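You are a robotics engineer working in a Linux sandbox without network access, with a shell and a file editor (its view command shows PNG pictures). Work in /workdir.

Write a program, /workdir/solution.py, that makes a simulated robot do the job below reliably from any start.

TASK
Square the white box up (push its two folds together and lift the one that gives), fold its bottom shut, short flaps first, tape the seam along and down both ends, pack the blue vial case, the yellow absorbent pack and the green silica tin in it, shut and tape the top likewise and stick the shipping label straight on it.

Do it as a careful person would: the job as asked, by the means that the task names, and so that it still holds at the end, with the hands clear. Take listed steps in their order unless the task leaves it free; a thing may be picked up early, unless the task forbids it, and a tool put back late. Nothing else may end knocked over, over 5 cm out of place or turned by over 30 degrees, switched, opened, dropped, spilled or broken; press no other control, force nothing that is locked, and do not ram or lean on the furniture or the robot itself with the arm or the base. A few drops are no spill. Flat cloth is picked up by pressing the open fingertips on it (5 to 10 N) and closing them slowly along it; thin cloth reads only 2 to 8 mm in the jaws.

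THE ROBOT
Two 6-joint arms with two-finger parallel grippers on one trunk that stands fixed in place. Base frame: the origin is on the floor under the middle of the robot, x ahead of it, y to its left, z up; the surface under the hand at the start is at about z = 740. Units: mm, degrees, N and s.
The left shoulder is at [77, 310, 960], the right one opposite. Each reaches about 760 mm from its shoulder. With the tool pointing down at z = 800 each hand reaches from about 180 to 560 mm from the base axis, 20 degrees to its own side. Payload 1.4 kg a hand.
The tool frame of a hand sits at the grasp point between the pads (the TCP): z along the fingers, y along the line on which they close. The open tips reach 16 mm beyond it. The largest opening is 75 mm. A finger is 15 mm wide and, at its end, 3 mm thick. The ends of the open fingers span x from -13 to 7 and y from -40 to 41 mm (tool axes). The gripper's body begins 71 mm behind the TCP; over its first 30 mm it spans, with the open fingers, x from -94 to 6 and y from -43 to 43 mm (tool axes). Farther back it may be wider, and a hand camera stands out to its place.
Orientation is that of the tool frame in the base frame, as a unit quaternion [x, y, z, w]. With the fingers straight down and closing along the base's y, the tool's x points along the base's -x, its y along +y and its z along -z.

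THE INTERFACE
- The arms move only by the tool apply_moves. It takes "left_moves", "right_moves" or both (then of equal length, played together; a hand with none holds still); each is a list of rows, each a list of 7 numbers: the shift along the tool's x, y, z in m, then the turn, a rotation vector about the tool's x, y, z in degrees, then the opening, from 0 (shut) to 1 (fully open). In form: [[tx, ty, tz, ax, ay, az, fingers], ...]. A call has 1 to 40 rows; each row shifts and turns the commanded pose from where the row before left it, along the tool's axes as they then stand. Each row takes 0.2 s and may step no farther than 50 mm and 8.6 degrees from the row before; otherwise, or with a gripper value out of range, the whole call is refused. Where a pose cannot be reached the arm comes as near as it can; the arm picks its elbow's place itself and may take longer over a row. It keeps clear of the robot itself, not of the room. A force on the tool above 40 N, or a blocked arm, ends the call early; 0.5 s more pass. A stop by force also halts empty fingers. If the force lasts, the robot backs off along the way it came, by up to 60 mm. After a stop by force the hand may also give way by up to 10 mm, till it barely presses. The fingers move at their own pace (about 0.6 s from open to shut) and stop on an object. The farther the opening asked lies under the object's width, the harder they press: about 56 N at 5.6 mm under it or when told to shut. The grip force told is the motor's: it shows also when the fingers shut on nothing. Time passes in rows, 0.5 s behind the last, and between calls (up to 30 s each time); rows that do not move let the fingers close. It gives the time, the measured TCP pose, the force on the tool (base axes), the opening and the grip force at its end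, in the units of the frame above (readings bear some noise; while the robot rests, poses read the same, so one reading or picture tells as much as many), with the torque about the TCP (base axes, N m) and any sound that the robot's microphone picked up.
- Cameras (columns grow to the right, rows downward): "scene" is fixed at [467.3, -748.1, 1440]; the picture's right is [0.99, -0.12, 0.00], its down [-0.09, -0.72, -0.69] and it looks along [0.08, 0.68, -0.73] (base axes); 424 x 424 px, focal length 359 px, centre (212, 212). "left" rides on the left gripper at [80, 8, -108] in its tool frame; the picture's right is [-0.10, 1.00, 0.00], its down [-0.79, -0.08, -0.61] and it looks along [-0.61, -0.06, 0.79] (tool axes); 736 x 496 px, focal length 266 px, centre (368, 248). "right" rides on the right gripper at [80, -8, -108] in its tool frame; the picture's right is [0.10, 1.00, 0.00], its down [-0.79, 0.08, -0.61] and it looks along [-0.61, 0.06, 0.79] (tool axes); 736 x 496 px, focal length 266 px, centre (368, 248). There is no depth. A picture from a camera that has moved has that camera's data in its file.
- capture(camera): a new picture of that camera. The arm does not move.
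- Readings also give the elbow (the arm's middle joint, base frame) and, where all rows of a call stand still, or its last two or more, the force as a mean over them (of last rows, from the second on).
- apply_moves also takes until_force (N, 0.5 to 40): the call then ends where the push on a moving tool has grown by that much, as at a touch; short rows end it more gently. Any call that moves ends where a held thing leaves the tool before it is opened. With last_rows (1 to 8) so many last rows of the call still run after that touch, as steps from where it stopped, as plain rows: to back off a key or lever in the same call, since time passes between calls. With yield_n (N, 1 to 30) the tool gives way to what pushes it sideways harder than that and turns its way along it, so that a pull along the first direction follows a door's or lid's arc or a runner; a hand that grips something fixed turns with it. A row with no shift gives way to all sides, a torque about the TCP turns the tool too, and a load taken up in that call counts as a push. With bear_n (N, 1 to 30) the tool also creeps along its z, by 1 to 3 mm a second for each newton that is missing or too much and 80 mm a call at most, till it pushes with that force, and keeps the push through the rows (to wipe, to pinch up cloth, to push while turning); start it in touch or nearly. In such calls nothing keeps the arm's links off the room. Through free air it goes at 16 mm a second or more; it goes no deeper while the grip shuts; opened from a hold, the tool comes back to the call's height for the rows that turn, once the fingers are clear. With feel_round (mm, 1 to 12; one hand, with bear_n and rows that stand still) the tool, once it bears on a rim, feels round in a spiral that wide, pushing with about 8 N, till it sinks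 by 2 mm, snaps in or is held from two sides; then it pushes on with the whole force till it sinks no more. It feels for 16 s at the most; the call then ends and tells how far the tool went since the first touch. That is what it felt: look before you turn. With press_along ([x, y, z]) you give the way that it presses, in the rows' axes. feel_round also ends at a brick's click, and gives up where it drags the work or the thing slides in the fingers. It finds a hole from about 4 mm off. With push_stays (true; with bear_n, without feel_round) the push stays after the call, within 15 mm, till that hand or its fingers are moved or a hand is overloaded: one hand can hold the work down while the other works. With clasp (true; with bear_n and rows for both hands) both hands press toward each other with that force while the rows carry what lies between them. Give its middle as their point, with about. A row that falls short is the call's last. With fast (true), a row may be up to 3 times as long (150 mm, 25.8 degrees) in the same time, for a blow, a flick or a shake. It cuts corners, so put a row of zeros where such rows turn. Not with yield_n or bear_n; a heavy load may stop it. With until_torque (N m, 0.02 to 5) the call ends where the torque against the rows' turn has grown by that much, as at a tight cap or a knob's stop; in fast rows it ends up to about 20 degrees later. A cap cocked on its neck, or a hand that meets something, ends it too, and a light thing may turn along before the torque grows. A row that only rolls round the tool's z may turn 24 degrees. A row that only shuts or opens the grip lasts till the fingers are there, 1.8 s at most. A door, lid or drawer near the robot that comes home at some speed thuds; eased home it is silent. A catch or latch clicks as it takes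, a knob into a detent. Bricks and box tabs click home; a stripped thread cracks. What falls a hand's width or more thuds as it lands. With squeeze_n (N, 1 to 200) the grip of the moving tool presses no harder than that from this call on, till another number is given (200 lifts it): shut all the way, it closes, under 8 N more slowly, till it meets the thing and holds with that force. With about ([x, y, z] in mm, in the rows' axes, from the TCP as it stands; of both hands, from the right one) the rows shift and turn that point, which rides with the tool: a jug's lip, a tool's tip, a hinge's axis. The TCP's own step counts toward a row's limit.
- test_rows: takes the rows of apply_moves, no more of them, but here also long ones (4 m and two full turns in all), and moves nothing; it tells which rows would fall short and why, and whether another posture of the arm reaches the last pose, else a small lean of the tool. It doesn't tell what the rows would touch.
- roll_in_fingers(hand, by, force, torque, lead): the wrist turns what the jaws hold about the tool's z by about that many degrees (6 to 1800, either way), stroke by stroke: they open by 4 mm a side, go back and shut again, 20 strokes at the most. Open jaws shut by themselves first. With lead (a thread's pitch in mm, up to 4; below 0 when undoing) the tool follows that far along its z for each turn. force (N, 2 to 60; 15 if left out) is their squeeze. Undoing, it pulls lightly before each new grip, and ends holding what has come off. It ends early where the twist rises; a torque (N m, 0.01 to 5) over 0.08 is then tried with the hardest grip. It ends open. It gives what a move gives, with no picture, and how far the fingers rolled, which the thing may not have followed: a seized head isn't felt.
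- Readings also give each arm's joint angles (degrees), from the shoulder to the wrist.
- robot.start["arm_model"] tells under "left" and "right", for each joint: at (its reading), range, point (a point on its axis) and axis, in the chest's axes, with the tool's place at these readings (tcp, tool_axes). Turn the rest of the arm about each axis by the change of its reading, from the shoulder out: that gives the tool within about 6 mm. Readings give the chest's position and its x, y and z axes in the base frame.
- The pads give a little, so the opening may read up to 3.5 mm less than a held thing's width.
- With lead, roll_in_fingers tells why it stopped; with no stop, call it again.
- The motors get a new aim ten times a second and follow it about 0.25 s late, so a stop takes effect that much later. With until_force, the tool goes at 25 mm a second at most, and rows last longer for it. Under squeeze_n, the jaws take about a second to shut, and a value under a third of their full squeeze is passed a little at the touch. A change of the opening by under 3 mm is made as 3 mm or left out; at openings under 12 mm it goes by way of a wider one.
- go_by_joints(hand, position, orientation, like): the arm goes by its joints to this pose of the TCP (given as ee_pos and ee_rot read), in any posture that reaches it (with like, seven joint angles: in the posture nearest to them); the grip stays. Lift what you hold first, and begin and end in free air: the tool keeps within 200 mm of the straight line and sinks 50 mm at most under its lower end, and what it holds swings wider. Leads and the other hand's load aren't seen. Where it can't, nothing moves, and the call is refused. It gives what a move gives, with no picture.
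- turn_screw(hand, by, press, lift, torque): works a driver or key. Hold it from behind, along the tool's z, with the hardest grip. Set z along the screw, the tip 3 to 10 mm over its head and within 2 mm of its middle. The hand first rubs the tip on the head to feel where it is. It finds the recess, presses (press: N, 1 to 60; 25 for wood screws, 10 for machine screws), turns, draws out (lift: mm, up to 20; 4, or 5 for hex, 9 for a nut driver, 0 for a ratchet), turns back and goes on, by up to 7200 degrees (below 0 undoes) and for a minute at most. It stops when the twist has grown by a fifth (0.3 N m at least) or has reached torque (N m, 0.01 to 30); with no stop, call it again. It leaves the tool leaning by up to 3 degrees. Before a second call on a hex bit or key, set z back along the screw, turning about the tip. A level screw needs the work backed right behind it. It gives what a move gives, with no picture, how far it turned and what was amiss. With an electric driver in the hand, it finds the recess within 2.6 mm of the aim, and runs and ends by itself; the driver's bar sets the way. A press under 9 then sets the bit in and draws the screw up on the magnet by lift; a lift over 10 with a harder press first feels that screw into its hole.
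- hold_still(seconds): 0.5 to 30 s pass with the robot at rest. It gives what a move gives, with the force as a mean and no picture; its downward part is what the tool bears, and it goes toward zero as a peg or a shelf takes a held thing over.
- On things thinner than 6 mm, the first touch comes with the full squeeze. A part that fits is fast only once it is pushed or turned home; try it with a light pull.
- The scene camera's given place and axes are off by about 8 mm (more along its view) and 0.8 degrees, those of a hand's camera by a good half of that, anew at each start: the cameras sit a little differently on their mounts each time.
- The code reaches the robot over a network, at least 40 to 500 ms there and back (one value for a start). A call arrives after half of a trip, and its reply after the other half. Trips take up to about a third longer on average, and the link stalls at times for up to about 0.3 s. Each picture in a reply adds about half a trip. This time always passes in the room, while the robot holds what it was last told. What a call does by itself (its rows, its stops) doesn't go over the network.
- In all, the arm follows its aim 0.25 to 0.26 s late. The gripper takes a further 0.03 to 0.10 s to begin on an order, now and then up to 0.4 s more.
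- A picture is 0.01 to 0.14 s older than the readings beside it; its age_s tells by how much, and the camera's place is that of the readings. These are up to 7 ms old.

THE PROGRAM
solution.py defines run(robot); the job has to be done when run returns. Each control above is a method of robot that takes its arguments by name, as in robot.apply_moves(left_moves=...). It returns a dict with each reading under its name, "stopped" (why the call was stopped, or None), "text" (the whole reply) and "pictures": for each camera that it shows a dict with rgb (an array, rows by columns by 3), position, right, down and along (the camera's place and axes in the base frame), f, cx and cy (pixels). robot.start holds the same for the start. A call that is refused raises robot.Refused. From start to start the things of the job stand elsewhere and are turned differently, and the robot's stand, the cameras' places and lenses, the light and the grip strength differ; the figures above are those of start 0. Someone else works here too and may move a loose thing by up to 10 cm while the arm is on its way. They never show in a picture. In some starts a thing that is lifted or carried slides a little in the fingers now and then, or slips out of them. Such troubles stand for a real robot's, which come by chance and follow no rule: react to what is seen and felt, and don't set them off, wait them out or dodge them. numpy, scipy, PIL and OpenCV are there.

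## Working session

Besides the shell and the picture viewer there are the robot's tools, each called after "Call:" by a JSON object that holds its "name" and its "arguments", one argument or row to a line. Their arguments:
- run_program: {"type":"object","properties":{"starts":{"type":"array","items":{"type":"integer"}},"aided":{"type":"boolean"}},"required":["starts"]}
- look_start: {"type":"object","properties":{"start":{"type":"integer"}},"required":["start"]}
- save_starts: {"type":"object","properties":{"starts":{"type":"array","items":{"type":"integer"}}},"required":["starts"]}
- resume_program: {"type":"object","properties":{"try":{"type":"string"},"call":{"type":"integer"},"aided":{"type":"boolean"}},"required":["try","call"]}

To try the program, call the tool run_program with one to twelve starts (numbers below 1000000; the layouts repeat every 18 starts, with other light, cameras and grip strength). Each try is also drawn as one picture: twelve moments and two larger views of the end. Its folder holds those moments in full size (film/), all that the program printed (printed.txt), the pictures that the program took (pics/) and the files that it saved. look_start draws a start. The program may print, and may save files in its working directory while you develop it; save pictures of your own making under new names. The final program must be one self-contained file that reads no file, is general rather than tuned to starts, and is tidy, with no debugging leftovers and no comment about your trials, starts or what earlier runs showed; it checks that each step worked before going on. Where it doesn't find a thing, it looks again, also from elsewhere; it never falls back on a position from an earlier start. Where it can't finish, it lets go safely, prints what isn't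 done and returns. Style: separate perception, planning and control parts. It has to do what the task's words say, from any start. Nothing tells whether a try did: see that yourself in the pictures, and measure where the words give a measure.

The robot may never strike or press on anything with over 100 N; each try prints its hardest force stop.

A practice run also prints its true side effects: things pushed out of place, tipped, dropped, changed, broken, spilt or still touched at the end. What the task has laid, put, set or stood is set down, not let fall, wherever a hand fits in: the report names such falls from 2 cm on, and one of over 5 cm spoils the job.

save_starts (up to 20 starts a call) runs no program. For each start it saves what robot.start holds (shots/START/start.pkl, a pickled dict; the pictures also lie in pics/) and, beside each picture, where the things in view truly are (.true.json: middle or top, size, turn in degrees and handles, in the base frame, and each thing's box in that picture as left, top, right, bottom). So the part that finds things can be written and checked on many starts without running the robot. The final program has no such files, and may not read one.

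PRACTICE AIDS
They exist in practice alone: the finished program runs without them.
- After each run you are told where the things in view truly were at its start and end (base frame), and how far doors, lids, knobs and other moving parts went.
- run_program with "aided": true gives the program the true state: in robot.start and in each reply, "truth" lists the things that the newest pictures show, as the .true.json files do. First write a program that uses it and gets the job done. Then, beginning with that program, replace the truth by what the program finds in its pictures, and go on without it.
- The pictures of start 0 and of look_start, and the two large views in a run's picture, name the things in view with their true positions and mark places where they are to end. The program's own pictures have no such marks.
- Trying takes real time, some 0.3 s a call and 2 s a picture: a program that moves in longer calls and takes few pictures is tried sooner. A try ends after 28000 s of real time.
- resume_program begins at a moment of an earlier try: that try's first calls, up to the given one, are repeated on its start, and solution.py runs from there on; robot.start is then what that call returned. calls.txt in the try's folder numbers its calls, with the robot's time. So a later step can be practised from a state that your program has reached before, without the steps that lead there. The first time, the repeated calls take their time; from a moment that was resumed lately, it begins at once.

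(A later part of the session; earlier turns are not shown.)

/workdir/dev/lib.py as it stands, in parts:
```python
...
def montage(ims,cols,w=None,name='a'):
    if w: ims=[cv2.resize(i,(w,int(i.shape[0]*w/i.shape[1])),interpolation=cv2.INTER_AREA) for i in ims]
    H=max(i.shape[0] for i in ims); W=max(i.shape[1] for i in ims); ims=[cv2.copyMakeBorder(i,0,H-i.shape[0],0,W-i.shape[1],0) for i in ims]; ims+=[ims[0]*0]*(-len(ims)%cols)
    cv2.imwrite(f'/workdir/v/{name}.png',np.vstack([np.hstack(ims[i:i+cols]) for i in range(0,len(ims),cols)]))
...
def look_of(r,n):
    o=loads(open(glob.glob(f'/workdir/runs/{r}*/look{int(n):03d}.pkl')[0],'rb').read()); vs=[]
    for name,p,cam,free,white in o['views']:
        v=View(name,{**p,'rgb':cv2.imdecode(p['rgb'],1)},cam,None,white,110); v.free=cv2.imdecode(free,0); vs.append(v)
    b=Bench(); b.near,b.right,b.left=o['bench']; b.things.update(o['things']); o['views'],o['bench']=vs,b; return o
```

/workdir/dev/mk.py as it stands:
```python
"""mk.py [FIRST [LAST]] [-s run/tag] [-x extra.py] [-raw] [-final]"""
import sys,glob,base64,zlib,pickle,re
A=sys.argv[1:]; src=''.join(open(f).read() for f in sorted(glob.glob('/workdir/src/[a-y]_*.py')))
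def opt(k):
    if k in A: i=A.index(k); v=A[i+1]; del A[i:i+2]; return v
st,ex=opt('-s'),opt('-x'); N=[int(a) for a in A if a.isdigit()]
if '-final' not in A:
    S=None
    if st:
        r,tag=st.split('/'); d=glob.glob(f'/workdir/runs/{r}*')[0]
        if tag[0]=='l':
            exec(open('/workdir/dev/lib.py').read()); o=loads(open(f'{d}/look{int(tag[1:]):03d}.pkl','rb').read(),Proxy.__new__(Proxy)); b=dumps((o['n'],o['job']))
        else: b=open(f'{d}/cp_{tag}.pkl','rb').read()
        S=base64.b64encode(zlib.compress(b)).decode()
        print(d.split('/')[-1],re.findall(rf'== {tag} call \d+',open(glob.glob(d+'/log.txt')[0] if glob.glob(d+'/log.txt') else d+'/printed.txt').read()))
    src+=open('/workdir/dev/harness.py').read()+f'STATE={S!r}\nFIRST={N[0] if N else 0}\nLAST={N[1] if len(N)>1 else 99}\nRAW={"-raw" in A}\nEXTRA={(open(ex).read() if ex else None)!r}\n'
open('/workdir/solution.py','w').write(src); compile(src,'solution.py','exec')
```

```bash
cd /workdir && export OMP_NUM_THREADS=1; cat > dev/t.py <<'E'
from lib import *
ims=[]
for r,n in (('158_start158',356),('158_start158',369)):
    o=look_of(r,n); b=o['bench']; print(b.near,b.right,b.left, {h:(t.p,t.R.round(2).tolist()) for h,t in o['tools'].items()})
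    for v in o['views']:
        ims.append(cv2.resize(v.rgb[:,:,::-1],None,fx=1.2,fy=1.2))
montage(ims,3,640)
E
python dev/t.py; sed -n 356,361p runs/158_start158/calls.txt | cut -c1-400; cat src/e_planning2.py
```

```text
270 -615 635 {'left': (array([369.7, 454.5, 772.8]), [[0.67, -0.43, 0.6], [-0.32, -0.9, -0.29], [0.66, -0.0, -0.75]]), 'right': (array([ 311.6, -226. ,  996.2]), [[-0.81, -0.26, 0.52], [-0.14, 0.95, 0.27], [-0.57, 0.15, -0.81]])}
270 -615 635 {'left': (array([312.3, 226. , 995.1]), [[-0.81, 0.26, 0.52], [0.13, 0.95, -0.27], [-0.57, -0.15, -0.81]]), 'right': (array([ 309.2, -227. ,  996.5]), [[-0.81, -0.28, 0.52], [-0.15, 0.95, 0.27], [-0.57, 0.14, -0.81]])}
356 805.4 s capture
357 806.8 s apply_moves
358 808.2 s apply_moves
359 809.2 s go_by_joints
360 810.1 s go_by_joints
361 811.0 s go_by_joints


# --- scripts, and how they are fitted to the table ------------------------------------

# The aims of the hands, the model of the thing that they work on, whether the fingers may touch
# it, the model of a thing that the first of the hands carries, and whether the pose is binding.
Pose = namedtuple("Pose", "aims worked touching carried binding")
Plan = namedtuple("Plan", "values place script worst in_the_way")
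# An arm's shape: whole, in two parts, and as the robot takes it to be; its shortfalls toward
# its joints' limits and the table, and those toward the things that stand about.
Posture = namedtuple("Posture", "shape fingers rest as_told strain nearness")
# A shortfall is 0 where there is ample room and 10 where there is none left.
AMPLE, BEARABLE = 4.0, 7.5


class Script(dict):
    """Named runs of poses. A hand that has no aim in a pose stays where it is."""

    def add(self, name, worked=None, touching=True, carried=None, **aims):
        self.setdefault(name, []).append(Pose(aims, worked, touching, carried, True))

    def then(self, following):
        """Makes the place at which this script ends suit the one that is to follow."""
        self["then"] = [pose._replace(binding=False) for pose in following.poses[::2]]
        return self

    @property
    def poses(self):
        aims, poses = {}, []
        for pose in (pose for run in self.values() for pose in run):
            aims = {**pose.aims, **{hand: aim for hand, aim in aims.items() if hand not in pose.aims}}
            poses.append(pose._replace(aims=aims))
        return poses

    @property
    def sweep(self):
        """Balls for all that moves."""
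        groups = []
        for pose in self.poses:
            groups += [arm_shape(hand, joints_at(hand, aim.tool), aim.grip) for hand, aim in pose.aims.items()]
            groups += [bulk(model) for model in (pose.worked, pose.carried) if model]
        return balls(*groups)


class Recipe:
    """Writes a script for things from free values: ranges as (least, usual, most), choices as lists."""

    def __init__(self, write, free, station=None, values=()):
        self.write, self.free, self.station, self.values = write, free, station, dict(values)

    def __call__(self, *things, **values):
        usual = {name: free[0] if isinstance(free, list) else free[1] for name, free in self.free.items()}
        return self.write(*things, **{**usual, **self.values, **values})

    def given(self, **values):
        """The same recipe with these values settled."""
        free = {name: free for name, free in self.free.items() if name not in values}
        return Recipe(self.write, free, self.station, {**self.values, **values})

    def like(self, values):
        """The same recipe with these values as its usual ones."""
        free = {name: (free[0], values[name], free[2]) if isinstance(free, tuple)
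                else sorted(free, key=lambda choice: choice != values[name]) for name, free in self.free.items()}
        return Recipe(self.write, free, self.station, self.values)

    def at(self, station):
        return Recipe(self.write, self.free, station, self.values)

    def here(self):
        return self.at(None)


def recipe(station=None, **free):
    """A station holds the ranges of x, y and yaw within which the thing may be shifted first."""
    return lambda write: Recipe(write, free, station)


def bulk(model):
    return balls((model.edges[::2], 2.0), (model.skin[::3], 2.0))


def shortfall(room, wanted):
    return 10 * np.maximum(1 - np.asarray(room) / wanted, 0)


class Planner:
    """Tunes a recipe till its poses are within reach and clear of what stands about."""

    def __init__(self, bench, offsets, thing, *also_handled):
        self.bench, self.offsets, self.thing, self.also_handled = bench, offsets, thing, also_handled
        handled = [one.name for one in (thing, *also_handled)]
        others = [other for other in bench.things.values() if other.name not in handled]
        groups = [bench.fixtures] + [other.model.blocks for other in others]
        self.names = np.array(["fixtures"] + [other.name for other in others])
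        self.blocks = [b for group in groups for b in group]
        self.firsts = np.cumsum([0] + [len(group) for group in groups[:-1]])
        self.already = np.max([self._crowding(one.model) for one in (thing, *also_handled)], axis=0)
        self._postures = {}

    def plan(self, recipe, movable=(), content_with=AMPLE):
        """A plan for the thing where it stands if that will do, and round the movable items if that can be."""
        plan = self._plan_at(recipe, None, movable)
        if plan.worst > content_with and recipe.station:
            shifted = self._plan_at(recipe, recipe.station, movable)
            if shifted.worst < plan.worst - 2 * (plan.worst < BEARABLE):
                plan = shifted
        if plan.worst > BEARABLE:
            raise NoRoom(f"there is no room to work on the {self.thing.name}")
        return plan

    def _plan_at(self, recipe, station, movable):
        plan = self._tune(recipe, station, movable)
        if plan.worst < BEARABLE and plan.in_the_way:
            around = self._tune(recipe.like(plan.values), station, ())
            if around.worst < AMPLE:
                return around
        return plan

    def _tune(self, recipe, station, movable):
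        ranges = {name: free for name, free in recipe.free.items() if isinstance(free, tuple)}
        choices = {name: free for name, free in recipe.free.items() if isinstance(free, list)}
        choices = [dict(zip(choices, chosen)) for chosen in product(*choices.values())]
        low, usual, high = np.array([*ranges.values(), *(station or ())], float).reshape(-1, 3).T
        scale, fixed = (high - low) / 4, ~np.isin(self.names, list(movable))
        low, high = (low - usual) / scale, (high - usual) / scale

        def weigh(steps, chosen):
            numbers = usual + steps * scale
            values = {**dict(zip(ranges, numbers)), **chosen}
            place = level(*numbers[-3:]) if station else None
            script = recipe(self.thing.at(place or self.thing.place), *self.also_handled, **values)
            own, others = self.shortfalls(script)
            misfit = np.concatenate([own.ravel(), others[:, fixed].ravel()])
            in_the_way = self.names[~fixed & (others.max(0) > AMPLE)].tolist()
            return np.concatenate([misfit, 0.7 * steps]), Plan(values, place, script, misfit.max(), in_the_way)

        def best(starts, count):
            return sorted(starts, key=lambda start: np.linalg.norm(weigh(*start)[0]))[:count]

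        def starts():
            yield from best([(0 * usual, chosen) for chosen in choices], 2)
            yield from best([(0.8 * RANDOM.uniform(low, high), choices[k % len(choices)])
                             for k in range(5 * len(usual))], 8)

        plans = []
        for steps, chosen in starts():
            if len(usual):
                steps = descend(lambda steps: weigh(steps, chosen)[0], steps, low, high)
            plans.append(weigh(steps, chosen)[1])
            good_enough = min(AMPLE + 0.8 * (len(plans) - 1), BEARABLE - 0.5)
            if min(plan.worst for plan in plans) < good_enough or recipe.station and not station:
                break
        return min(plans, key=lambda plan: plan.worst)

    def _nearness(self, shape, wanted):
        return shortfall(np.minimum.reduceat(gaps(shape, self.blocks), self.firsts), wanted)

    def _crowding(self, model):
        """How far a thing comes too near to each part of the others and, last, to the table's edge."""
        inset = self.bench.inset(model.edges[model.edges[:, 2] < TABLE + 14]).min(initial=99)
        return np.append(shortfall(gaps(bulk(model), self.blocks), 22), shortfall(inset + 35, 35))

    def _posture(self, hand, aim):
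        key = hand, aim.grip, aim.tool.p.tobytes(), aim.tool.R.tobytes(), aim.push.tobytes()
        if key not in self._postures:
            if len(self._postures) > 1000:
                self._postures.clear()
            q, told = joints_at(hand, aim.tool), told_joints(hand, aim, self.offsets[hand])
            shape = arm_shape(hand, q, aim.grip)
            fingers, rest = (Balls(*(part[(shape.radii == 0) == kind] for part in shape)) for kind in (True, False))
            margin = min(joint_margin(q), joint_margin(told) + 1)
            self._postures[key] = Posture(
                shape, fingers, rest, guarded(hand, told, arm_shape(hand, told, aim.grip)),
                shortfall((margin, gaps(rest, [self.bench.table])[0]), (12, 14)), self._nearness(shape, 20))
        return self._postures[key]

    def shortfalls(self, script):
        """For each pose: those of the hands at their work, and those toward each other thing."""
        own, others = [], []
        for pose in script.poses:
            mine, near = np.zeros(11), np.zeros((4, len(self.names)))
            arms = [self._posture(hand, aim) for hand, aim in pose.aims.items()]
            for k, arm in enumerate(arms):
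                mine[4 * k:4 * k + 2], near[k] = arm.strain, arm.nearness
                if pose.worked:
                    mine[4 * k + 2] = shortfall(gaps(arm.rest, pose.worked.blocks).min(), 10)
                    mine[4 * k + 3] = shortfall(gaps(arm.fingers, pose.worked.blocks).min() + 11 * pose.touching, 8)
            if len(arms) == 2:
                room = gap_between(arms[0].as_told, arms[1].as_told)
                mine[8] = shortfall(min(room, gap_between(arms[0].shape, arms[1].shape)) if room < 70 else room, 30)
            if pose.carried:
                near[2] = self._nearness(bulk(pose.carried), 16)
                if len(arms) == 2:
                    mine[9] = shortfall(gaps(arms[1].shape, pose.carried.blocks).min(), 14)
                elif pose.worked and not pose.touching:
                    mine[9] = shortfall(gaps(bulk(pose.carried), pose.worked.blocks).min(), 25)
            if pose.worked:
                crowding = np.maximum(self._crowding(pose.worked) - self.already, 0)
                near[3], mine[10] = np.maximum.reduceat(crowding[:-1], self.firsts), crowding[-1]
            own.append(mine if pose.binding else AMPLE * mine / (mine + 8))
            others.append(near if pose.binding else AMPLE * near / (near + 8))
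        return np.array(own), np.vstack(others)

    def free_spot(self, hand, sweep):
        """A place for the thing within easy reach, well away from all else and from a sweep."""
        spots = GRID[::3, ::3].reshape(-1, 3)
        reach = np.linalg.norm((spots - arm_base(hand))[:, :2], axis=1)
        handy = (reach > 260) & (reach < 500) & (self.bench.inset(spots) > 45) & (spots[:, 1] < self.bench.left - 130)
        spots, reach = spots[handy], reach[handy]
        low = sweep.centres[:, 2] - sweep.radii < TABLE + 60
        swept = (cdist(spots[:, :2], sweep.centres[low, :2]) - sweep.radii[low]).min(1, initial=999)
        beside = np.array([gaps(balls((spot + UP * 25, 0)), self.blocks).min() for spot in spots])
        worth = (np.minimum(swept, 110) + np.minimum(beside, 100) + 0.25 * np.minimum(SIDE[hand] * spots[:, 1], 450)
                 + 0.7 * np.minimum(self.bench.inset(spots), 90) - 0.6 * np.maximum(reach - 410, 0)
                 - 0.05 * np.linalg.norm(spots - self.thing.place.p, axis=1))
        size = self.thing.size[0] / 2
        worth[(swept < size + 20) | (beside < size + 20)] = -np.inf
        if np.isinf(worth.max(initial=-np.inf)):
            raise Trouble(f"there is no free place for the {self.thing.name}")
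        return spots[worth.argmax()]


def descend(misfit, values, low, high):
    """The values between bounds, sought from the ones given, that make the sum of squared misfits small."""
    now = misfit(values)
    for _ in range(10):
        if np.abs(now).max() < 1.5:
            break
        slopes = np.column_stack([misfit(values + step * 0.05) - now for step in np.eye(len(values))]) / 0.05
        pull = -slopes.T @ now
        slopes[:, ((values <= low) & (pull < 0)) | ((values >= high) & (pull > 0))] = 0
        trials = [np.clip(values - np.linalg.solve(slopes.T @ slopes + damping * np.eye(len(values)), slopes.T @ now),
                          low, high) for damping in (0.3, 5, 60, 800)]
        after, best = min(((misfit(trial), trial) for trial in trials), key=lambda pair: pair[0] @ pair[0])
        gain = now @ now - after @ after
        if gain > 0:
            values, now = best, after
        if gain < 1 + 0.03 * now @ now:
            break
    return values
```

View /workdir/v/a.png

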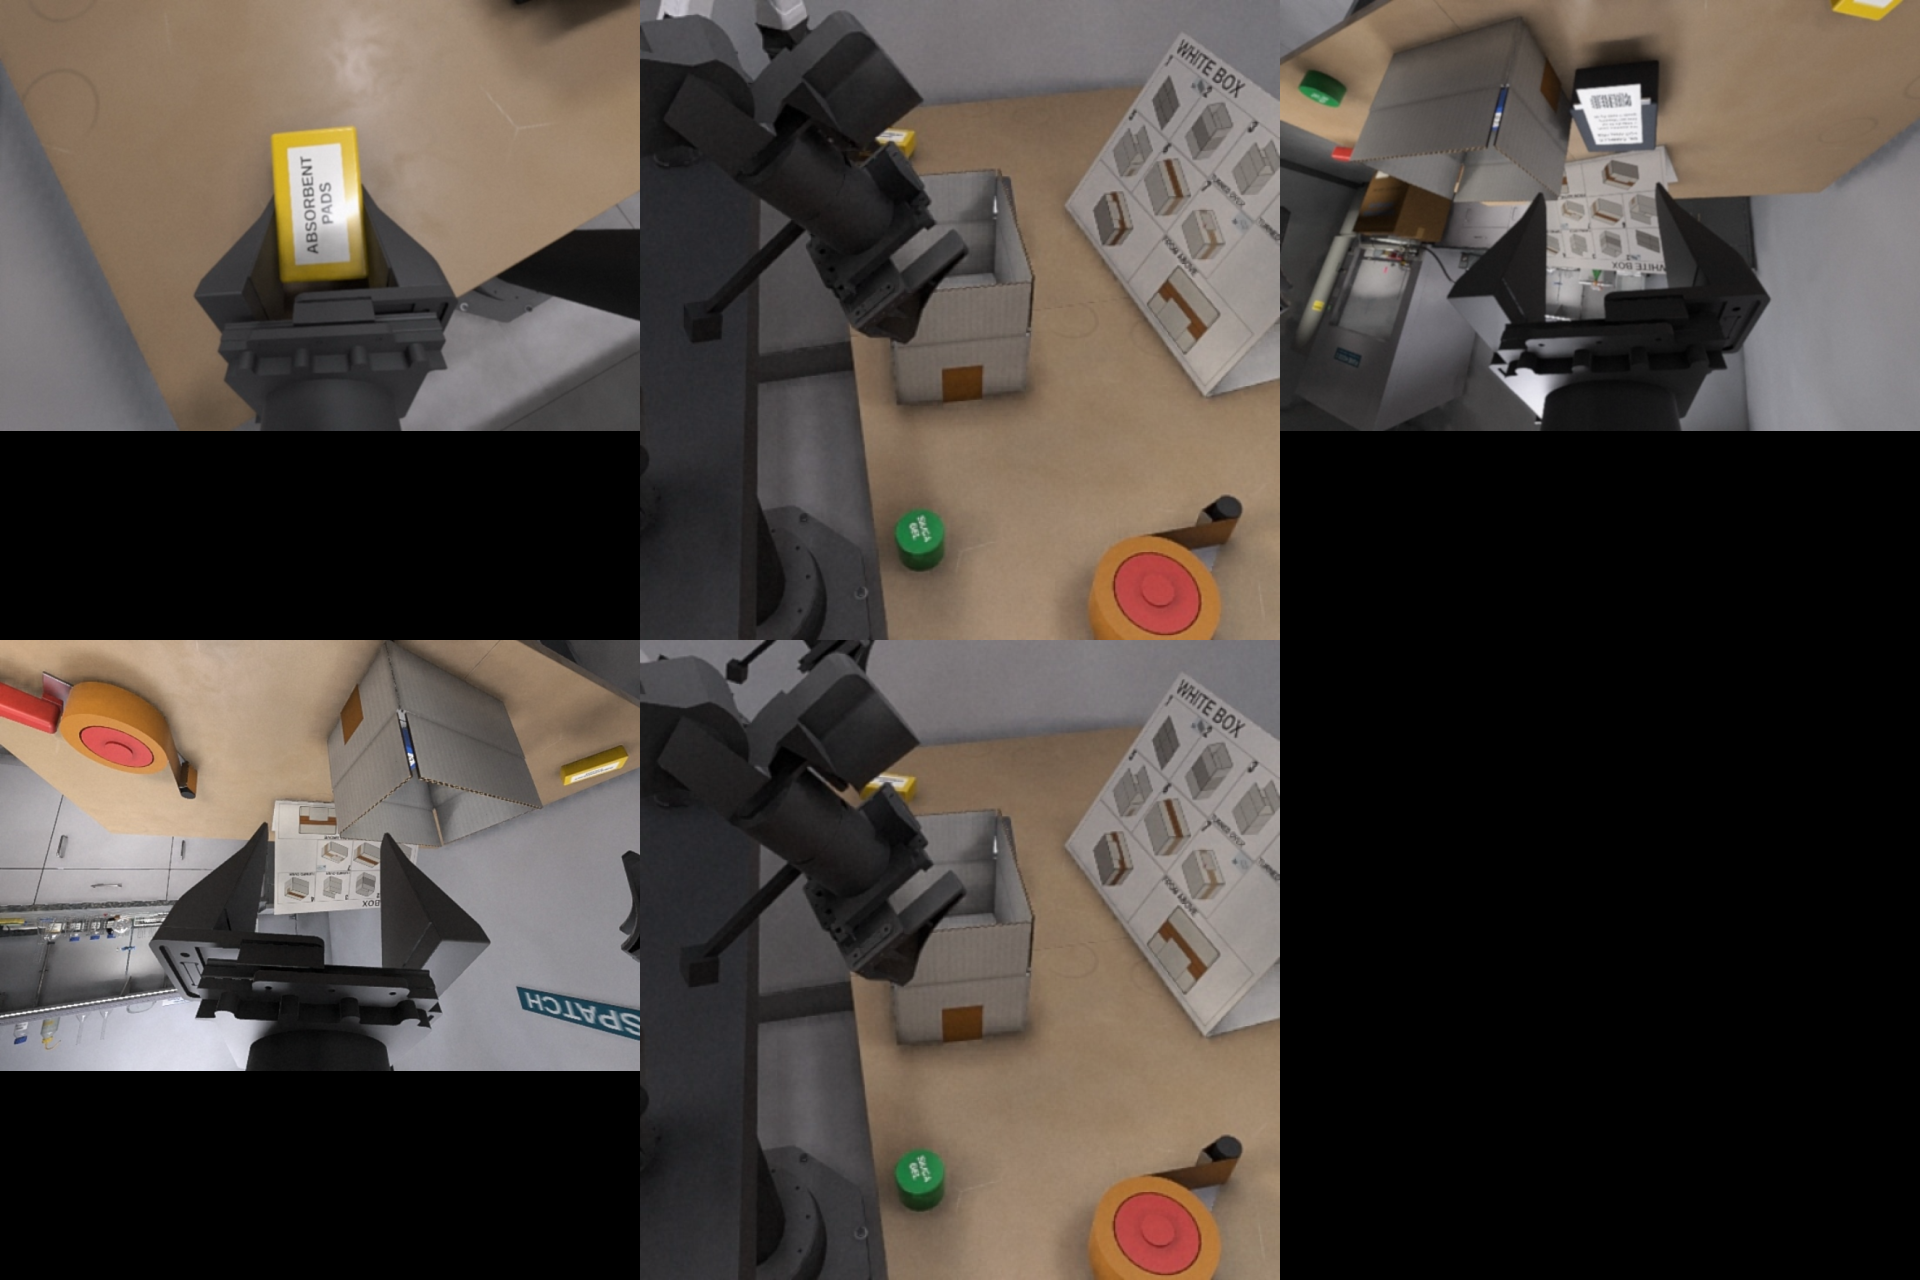

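```bash
cd /workdir && export OMP_NUM_THREADS=1; python dev/mk.py 4 5 -s 158_start151/4 && tail -5 solution.py | cut -c1-200
```

```text
158_start151 ['== 4 call 163']
STATE='eJzNV3tYVNUW5w0SlY+u2b1qxy9RTGaaB8IMPvYR00noGy/qVUsRzwwbzgwzc+DMGRCIopQUPRcNjtdIo9TSXvqVH7e0rDOZppnem5peLE0J6WPSAPGFWXH3ecwwgjLj/evu75sze++11j7r91tr7X12RcS6iAdDxJaxhY3IdsBiLpMNT6dMXGYlN5sr5xLYC
FIRST=4
LAST=5
RAW=False
EXTRA=None
```

Call:
{"name": "resume_program", "arguments": {
  "try": "158_start151",
  "call": 163
}}

```text
start 151: the program ran to its end; ended at 774 s after 164 calls; force stops 0; side effects: none; picture: runs/159_start151/film.png
truly, at the start (base frame, mm): white box middle [489.0, 38.0, 742.0], turned -109.0 degrees; blue vial case middle [489.0, 252.0, 759.0], turned 105.0 degrees; yellow absorbent pack middle [377.0, 250.0, 755.0], turned -12.0 degrees; green silica tin middle [418.0, -256.0, 758.0], turned -96.0 degrees; shipping label middle [611.0, 263.0, 815.0], turned -80.0 degrees; white box back bottom flap middle [356.0, -75.0, 751.0], turned to 0.0 degrees (shut 90.0, open 0.0); white box back wall middle [440.0, -104.0, 751.0], turned to 178.0 degrees (shut 90.0, open 0.0); white box front bottom flap middle [404.0, 67.0, 742.0], turned to 0.0 degrees (shut 90.0, open 0.0); white box left bottom flap middle [420.0, 99.0, 748.0], turned to 0.0 degrees (shut 90.0, open 0.0); white box back top flap middle [524.0, -133.0, 751.0], turned to 0.0 degrees (shut 90.0, open 0.0); white box left wall middle [500.0, 71.0, 748.0], turned to 2.0 degrees (shut 90.0, open 0.0); white box front top flap middle [573.0, 9.0, 742.0], turned to 0.0 degrees (shut 90.0, open 0.0); white box left top flap middle [580.0, 44.0, 748.0], turned to 0.0 degrees (shut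 90.0, open 0.0); red tape gun middle [558.0, -353.0, 769.0], turned 0.0 degrees; label feeder middle [636.0, 268.0, 777.0], turned -80.0 degrees
truly, at the end (base frame, mm): white box middle [441.0, -238.0, 866.0], turned -42.0 degrees; blue vial case middle [489.0, 252.0, 759.0], turned 105.0 degrees; white box inside top [492.0, -181.0, 911.0], turned -42.0 degrees; yellow absorbent pack middle [377.0, 250.0, 755.0], turned -12.0 degrees; green silica tin middle [418.0, -482.0, 758.0], turned -72.0 degrees; shipping label middle [611.0, 263.0, 815.0], turned -80.0 degrees; red tape gun middle [510.0, -452.0, 769.0], turned 61.0 degrees; white box front top flap middle [441.0, -238.0, 778.0], turned to -0.0 degrees (shut 90.0, open 0.0); white box front bottom flap middle [466.0, -210.0, 917.0], turned to 90.3 degrees (shut 90.0, open 0.0); white box left wall middle [410.0, -108.0, 866.0], turned to 88.3 degrees (shut 90.0, open 0.0); white box back bottom flap middle [521.0, -155.0, 917.0], turned to 90.3 degrees (shut 90.0, open 0.0); white box left bottom flap middle [438.0, -134.0, 913.0], turned to 90.0 degrees (shut 90.0, open 0.0); label feeder middle [636.0, 268.0, 777.0], turned -80.0 degrees; white box left top flap middle [410.0, -108.0, 782.0], turned to 0.0 degrees (shut 90.0, open 0.0); white box back wall middle [546.0, -127.0, 866.0], turned to 91.7 degrees (shut 90.0, open 0.0); white box back top flap middle [546.0, -128.0, 778.0], turned to 2.0 degrees (shut 90.0, open 0.0)
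truly, parts that move: white box back bottom flap turns from 90 (shut) to 0 (open) degrees: 0 at the start, -1.5 to 90.3 on the way, 90.3 at the end; white box back wall turns from 90 (shut) to 0 (open) degrees: 178 at the start, 46.1 to 178 on the way, 91.7 at the end; white box front bottom flap turns from 90 (shut) to 0 (open) degrees: 0 at the start, -1.5 to 90.3 on the way, 90.3 at the end; white box left bottom flap turns from 90 (shut) to 0 (open) degrees: 0 at the start, -0.7 to 149.6 on the way, 90 at the end; white box back top flap turns from 90 (shut) to 0 (open) degrees: 0 at the start, 0 to 8.3 on the way, 2 at the end; white box left wall turns from 90 (shut) to 0 (open) degrees: 2 at the start, 2 to 133.9 on the way, 88.3 at the end; white box front top flap turns from 90 (shut) to 0 (open) degrees: 0 at the start, -6.4 to 8.4 on the way, -0 at the end; white box left top flap turns from 90 (shut) to 0 (open) degrees: 0 at the start, 0 to 0 on the way, 0 at the end
[163]  FAIL parking_gun (867,-589,-153) marg1@rising4=252 tab1@near1=69 xtures/0@carry6=47
[163]  FAIL hauling_gun (867,-589,-153) marg1@take1=92 edge@haul6=30 xtures/0@haul4=23
[163] A try failed, as there is no room to work on the tape gun.
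[173]  FAIL parking_gun (867,-589,-153) marg1@rising4=251 tab1@near1=69 xtures/0@carry6=48
[173]  FAIL hauling_gun (867,-589,-153) marg1@take1=91 tab1@haul6=4 xtures/0@take1=21
[173] A try failed, as there is no room to work on the tape gun.
[327] END cpu 74
```

```bash
cd /workdir && export OMP_NUM_THREADS=1; cp -r src src_159; python dev/mk.py && python dev/lint.py
```

```text
unused []
dups []
3056 lines
```

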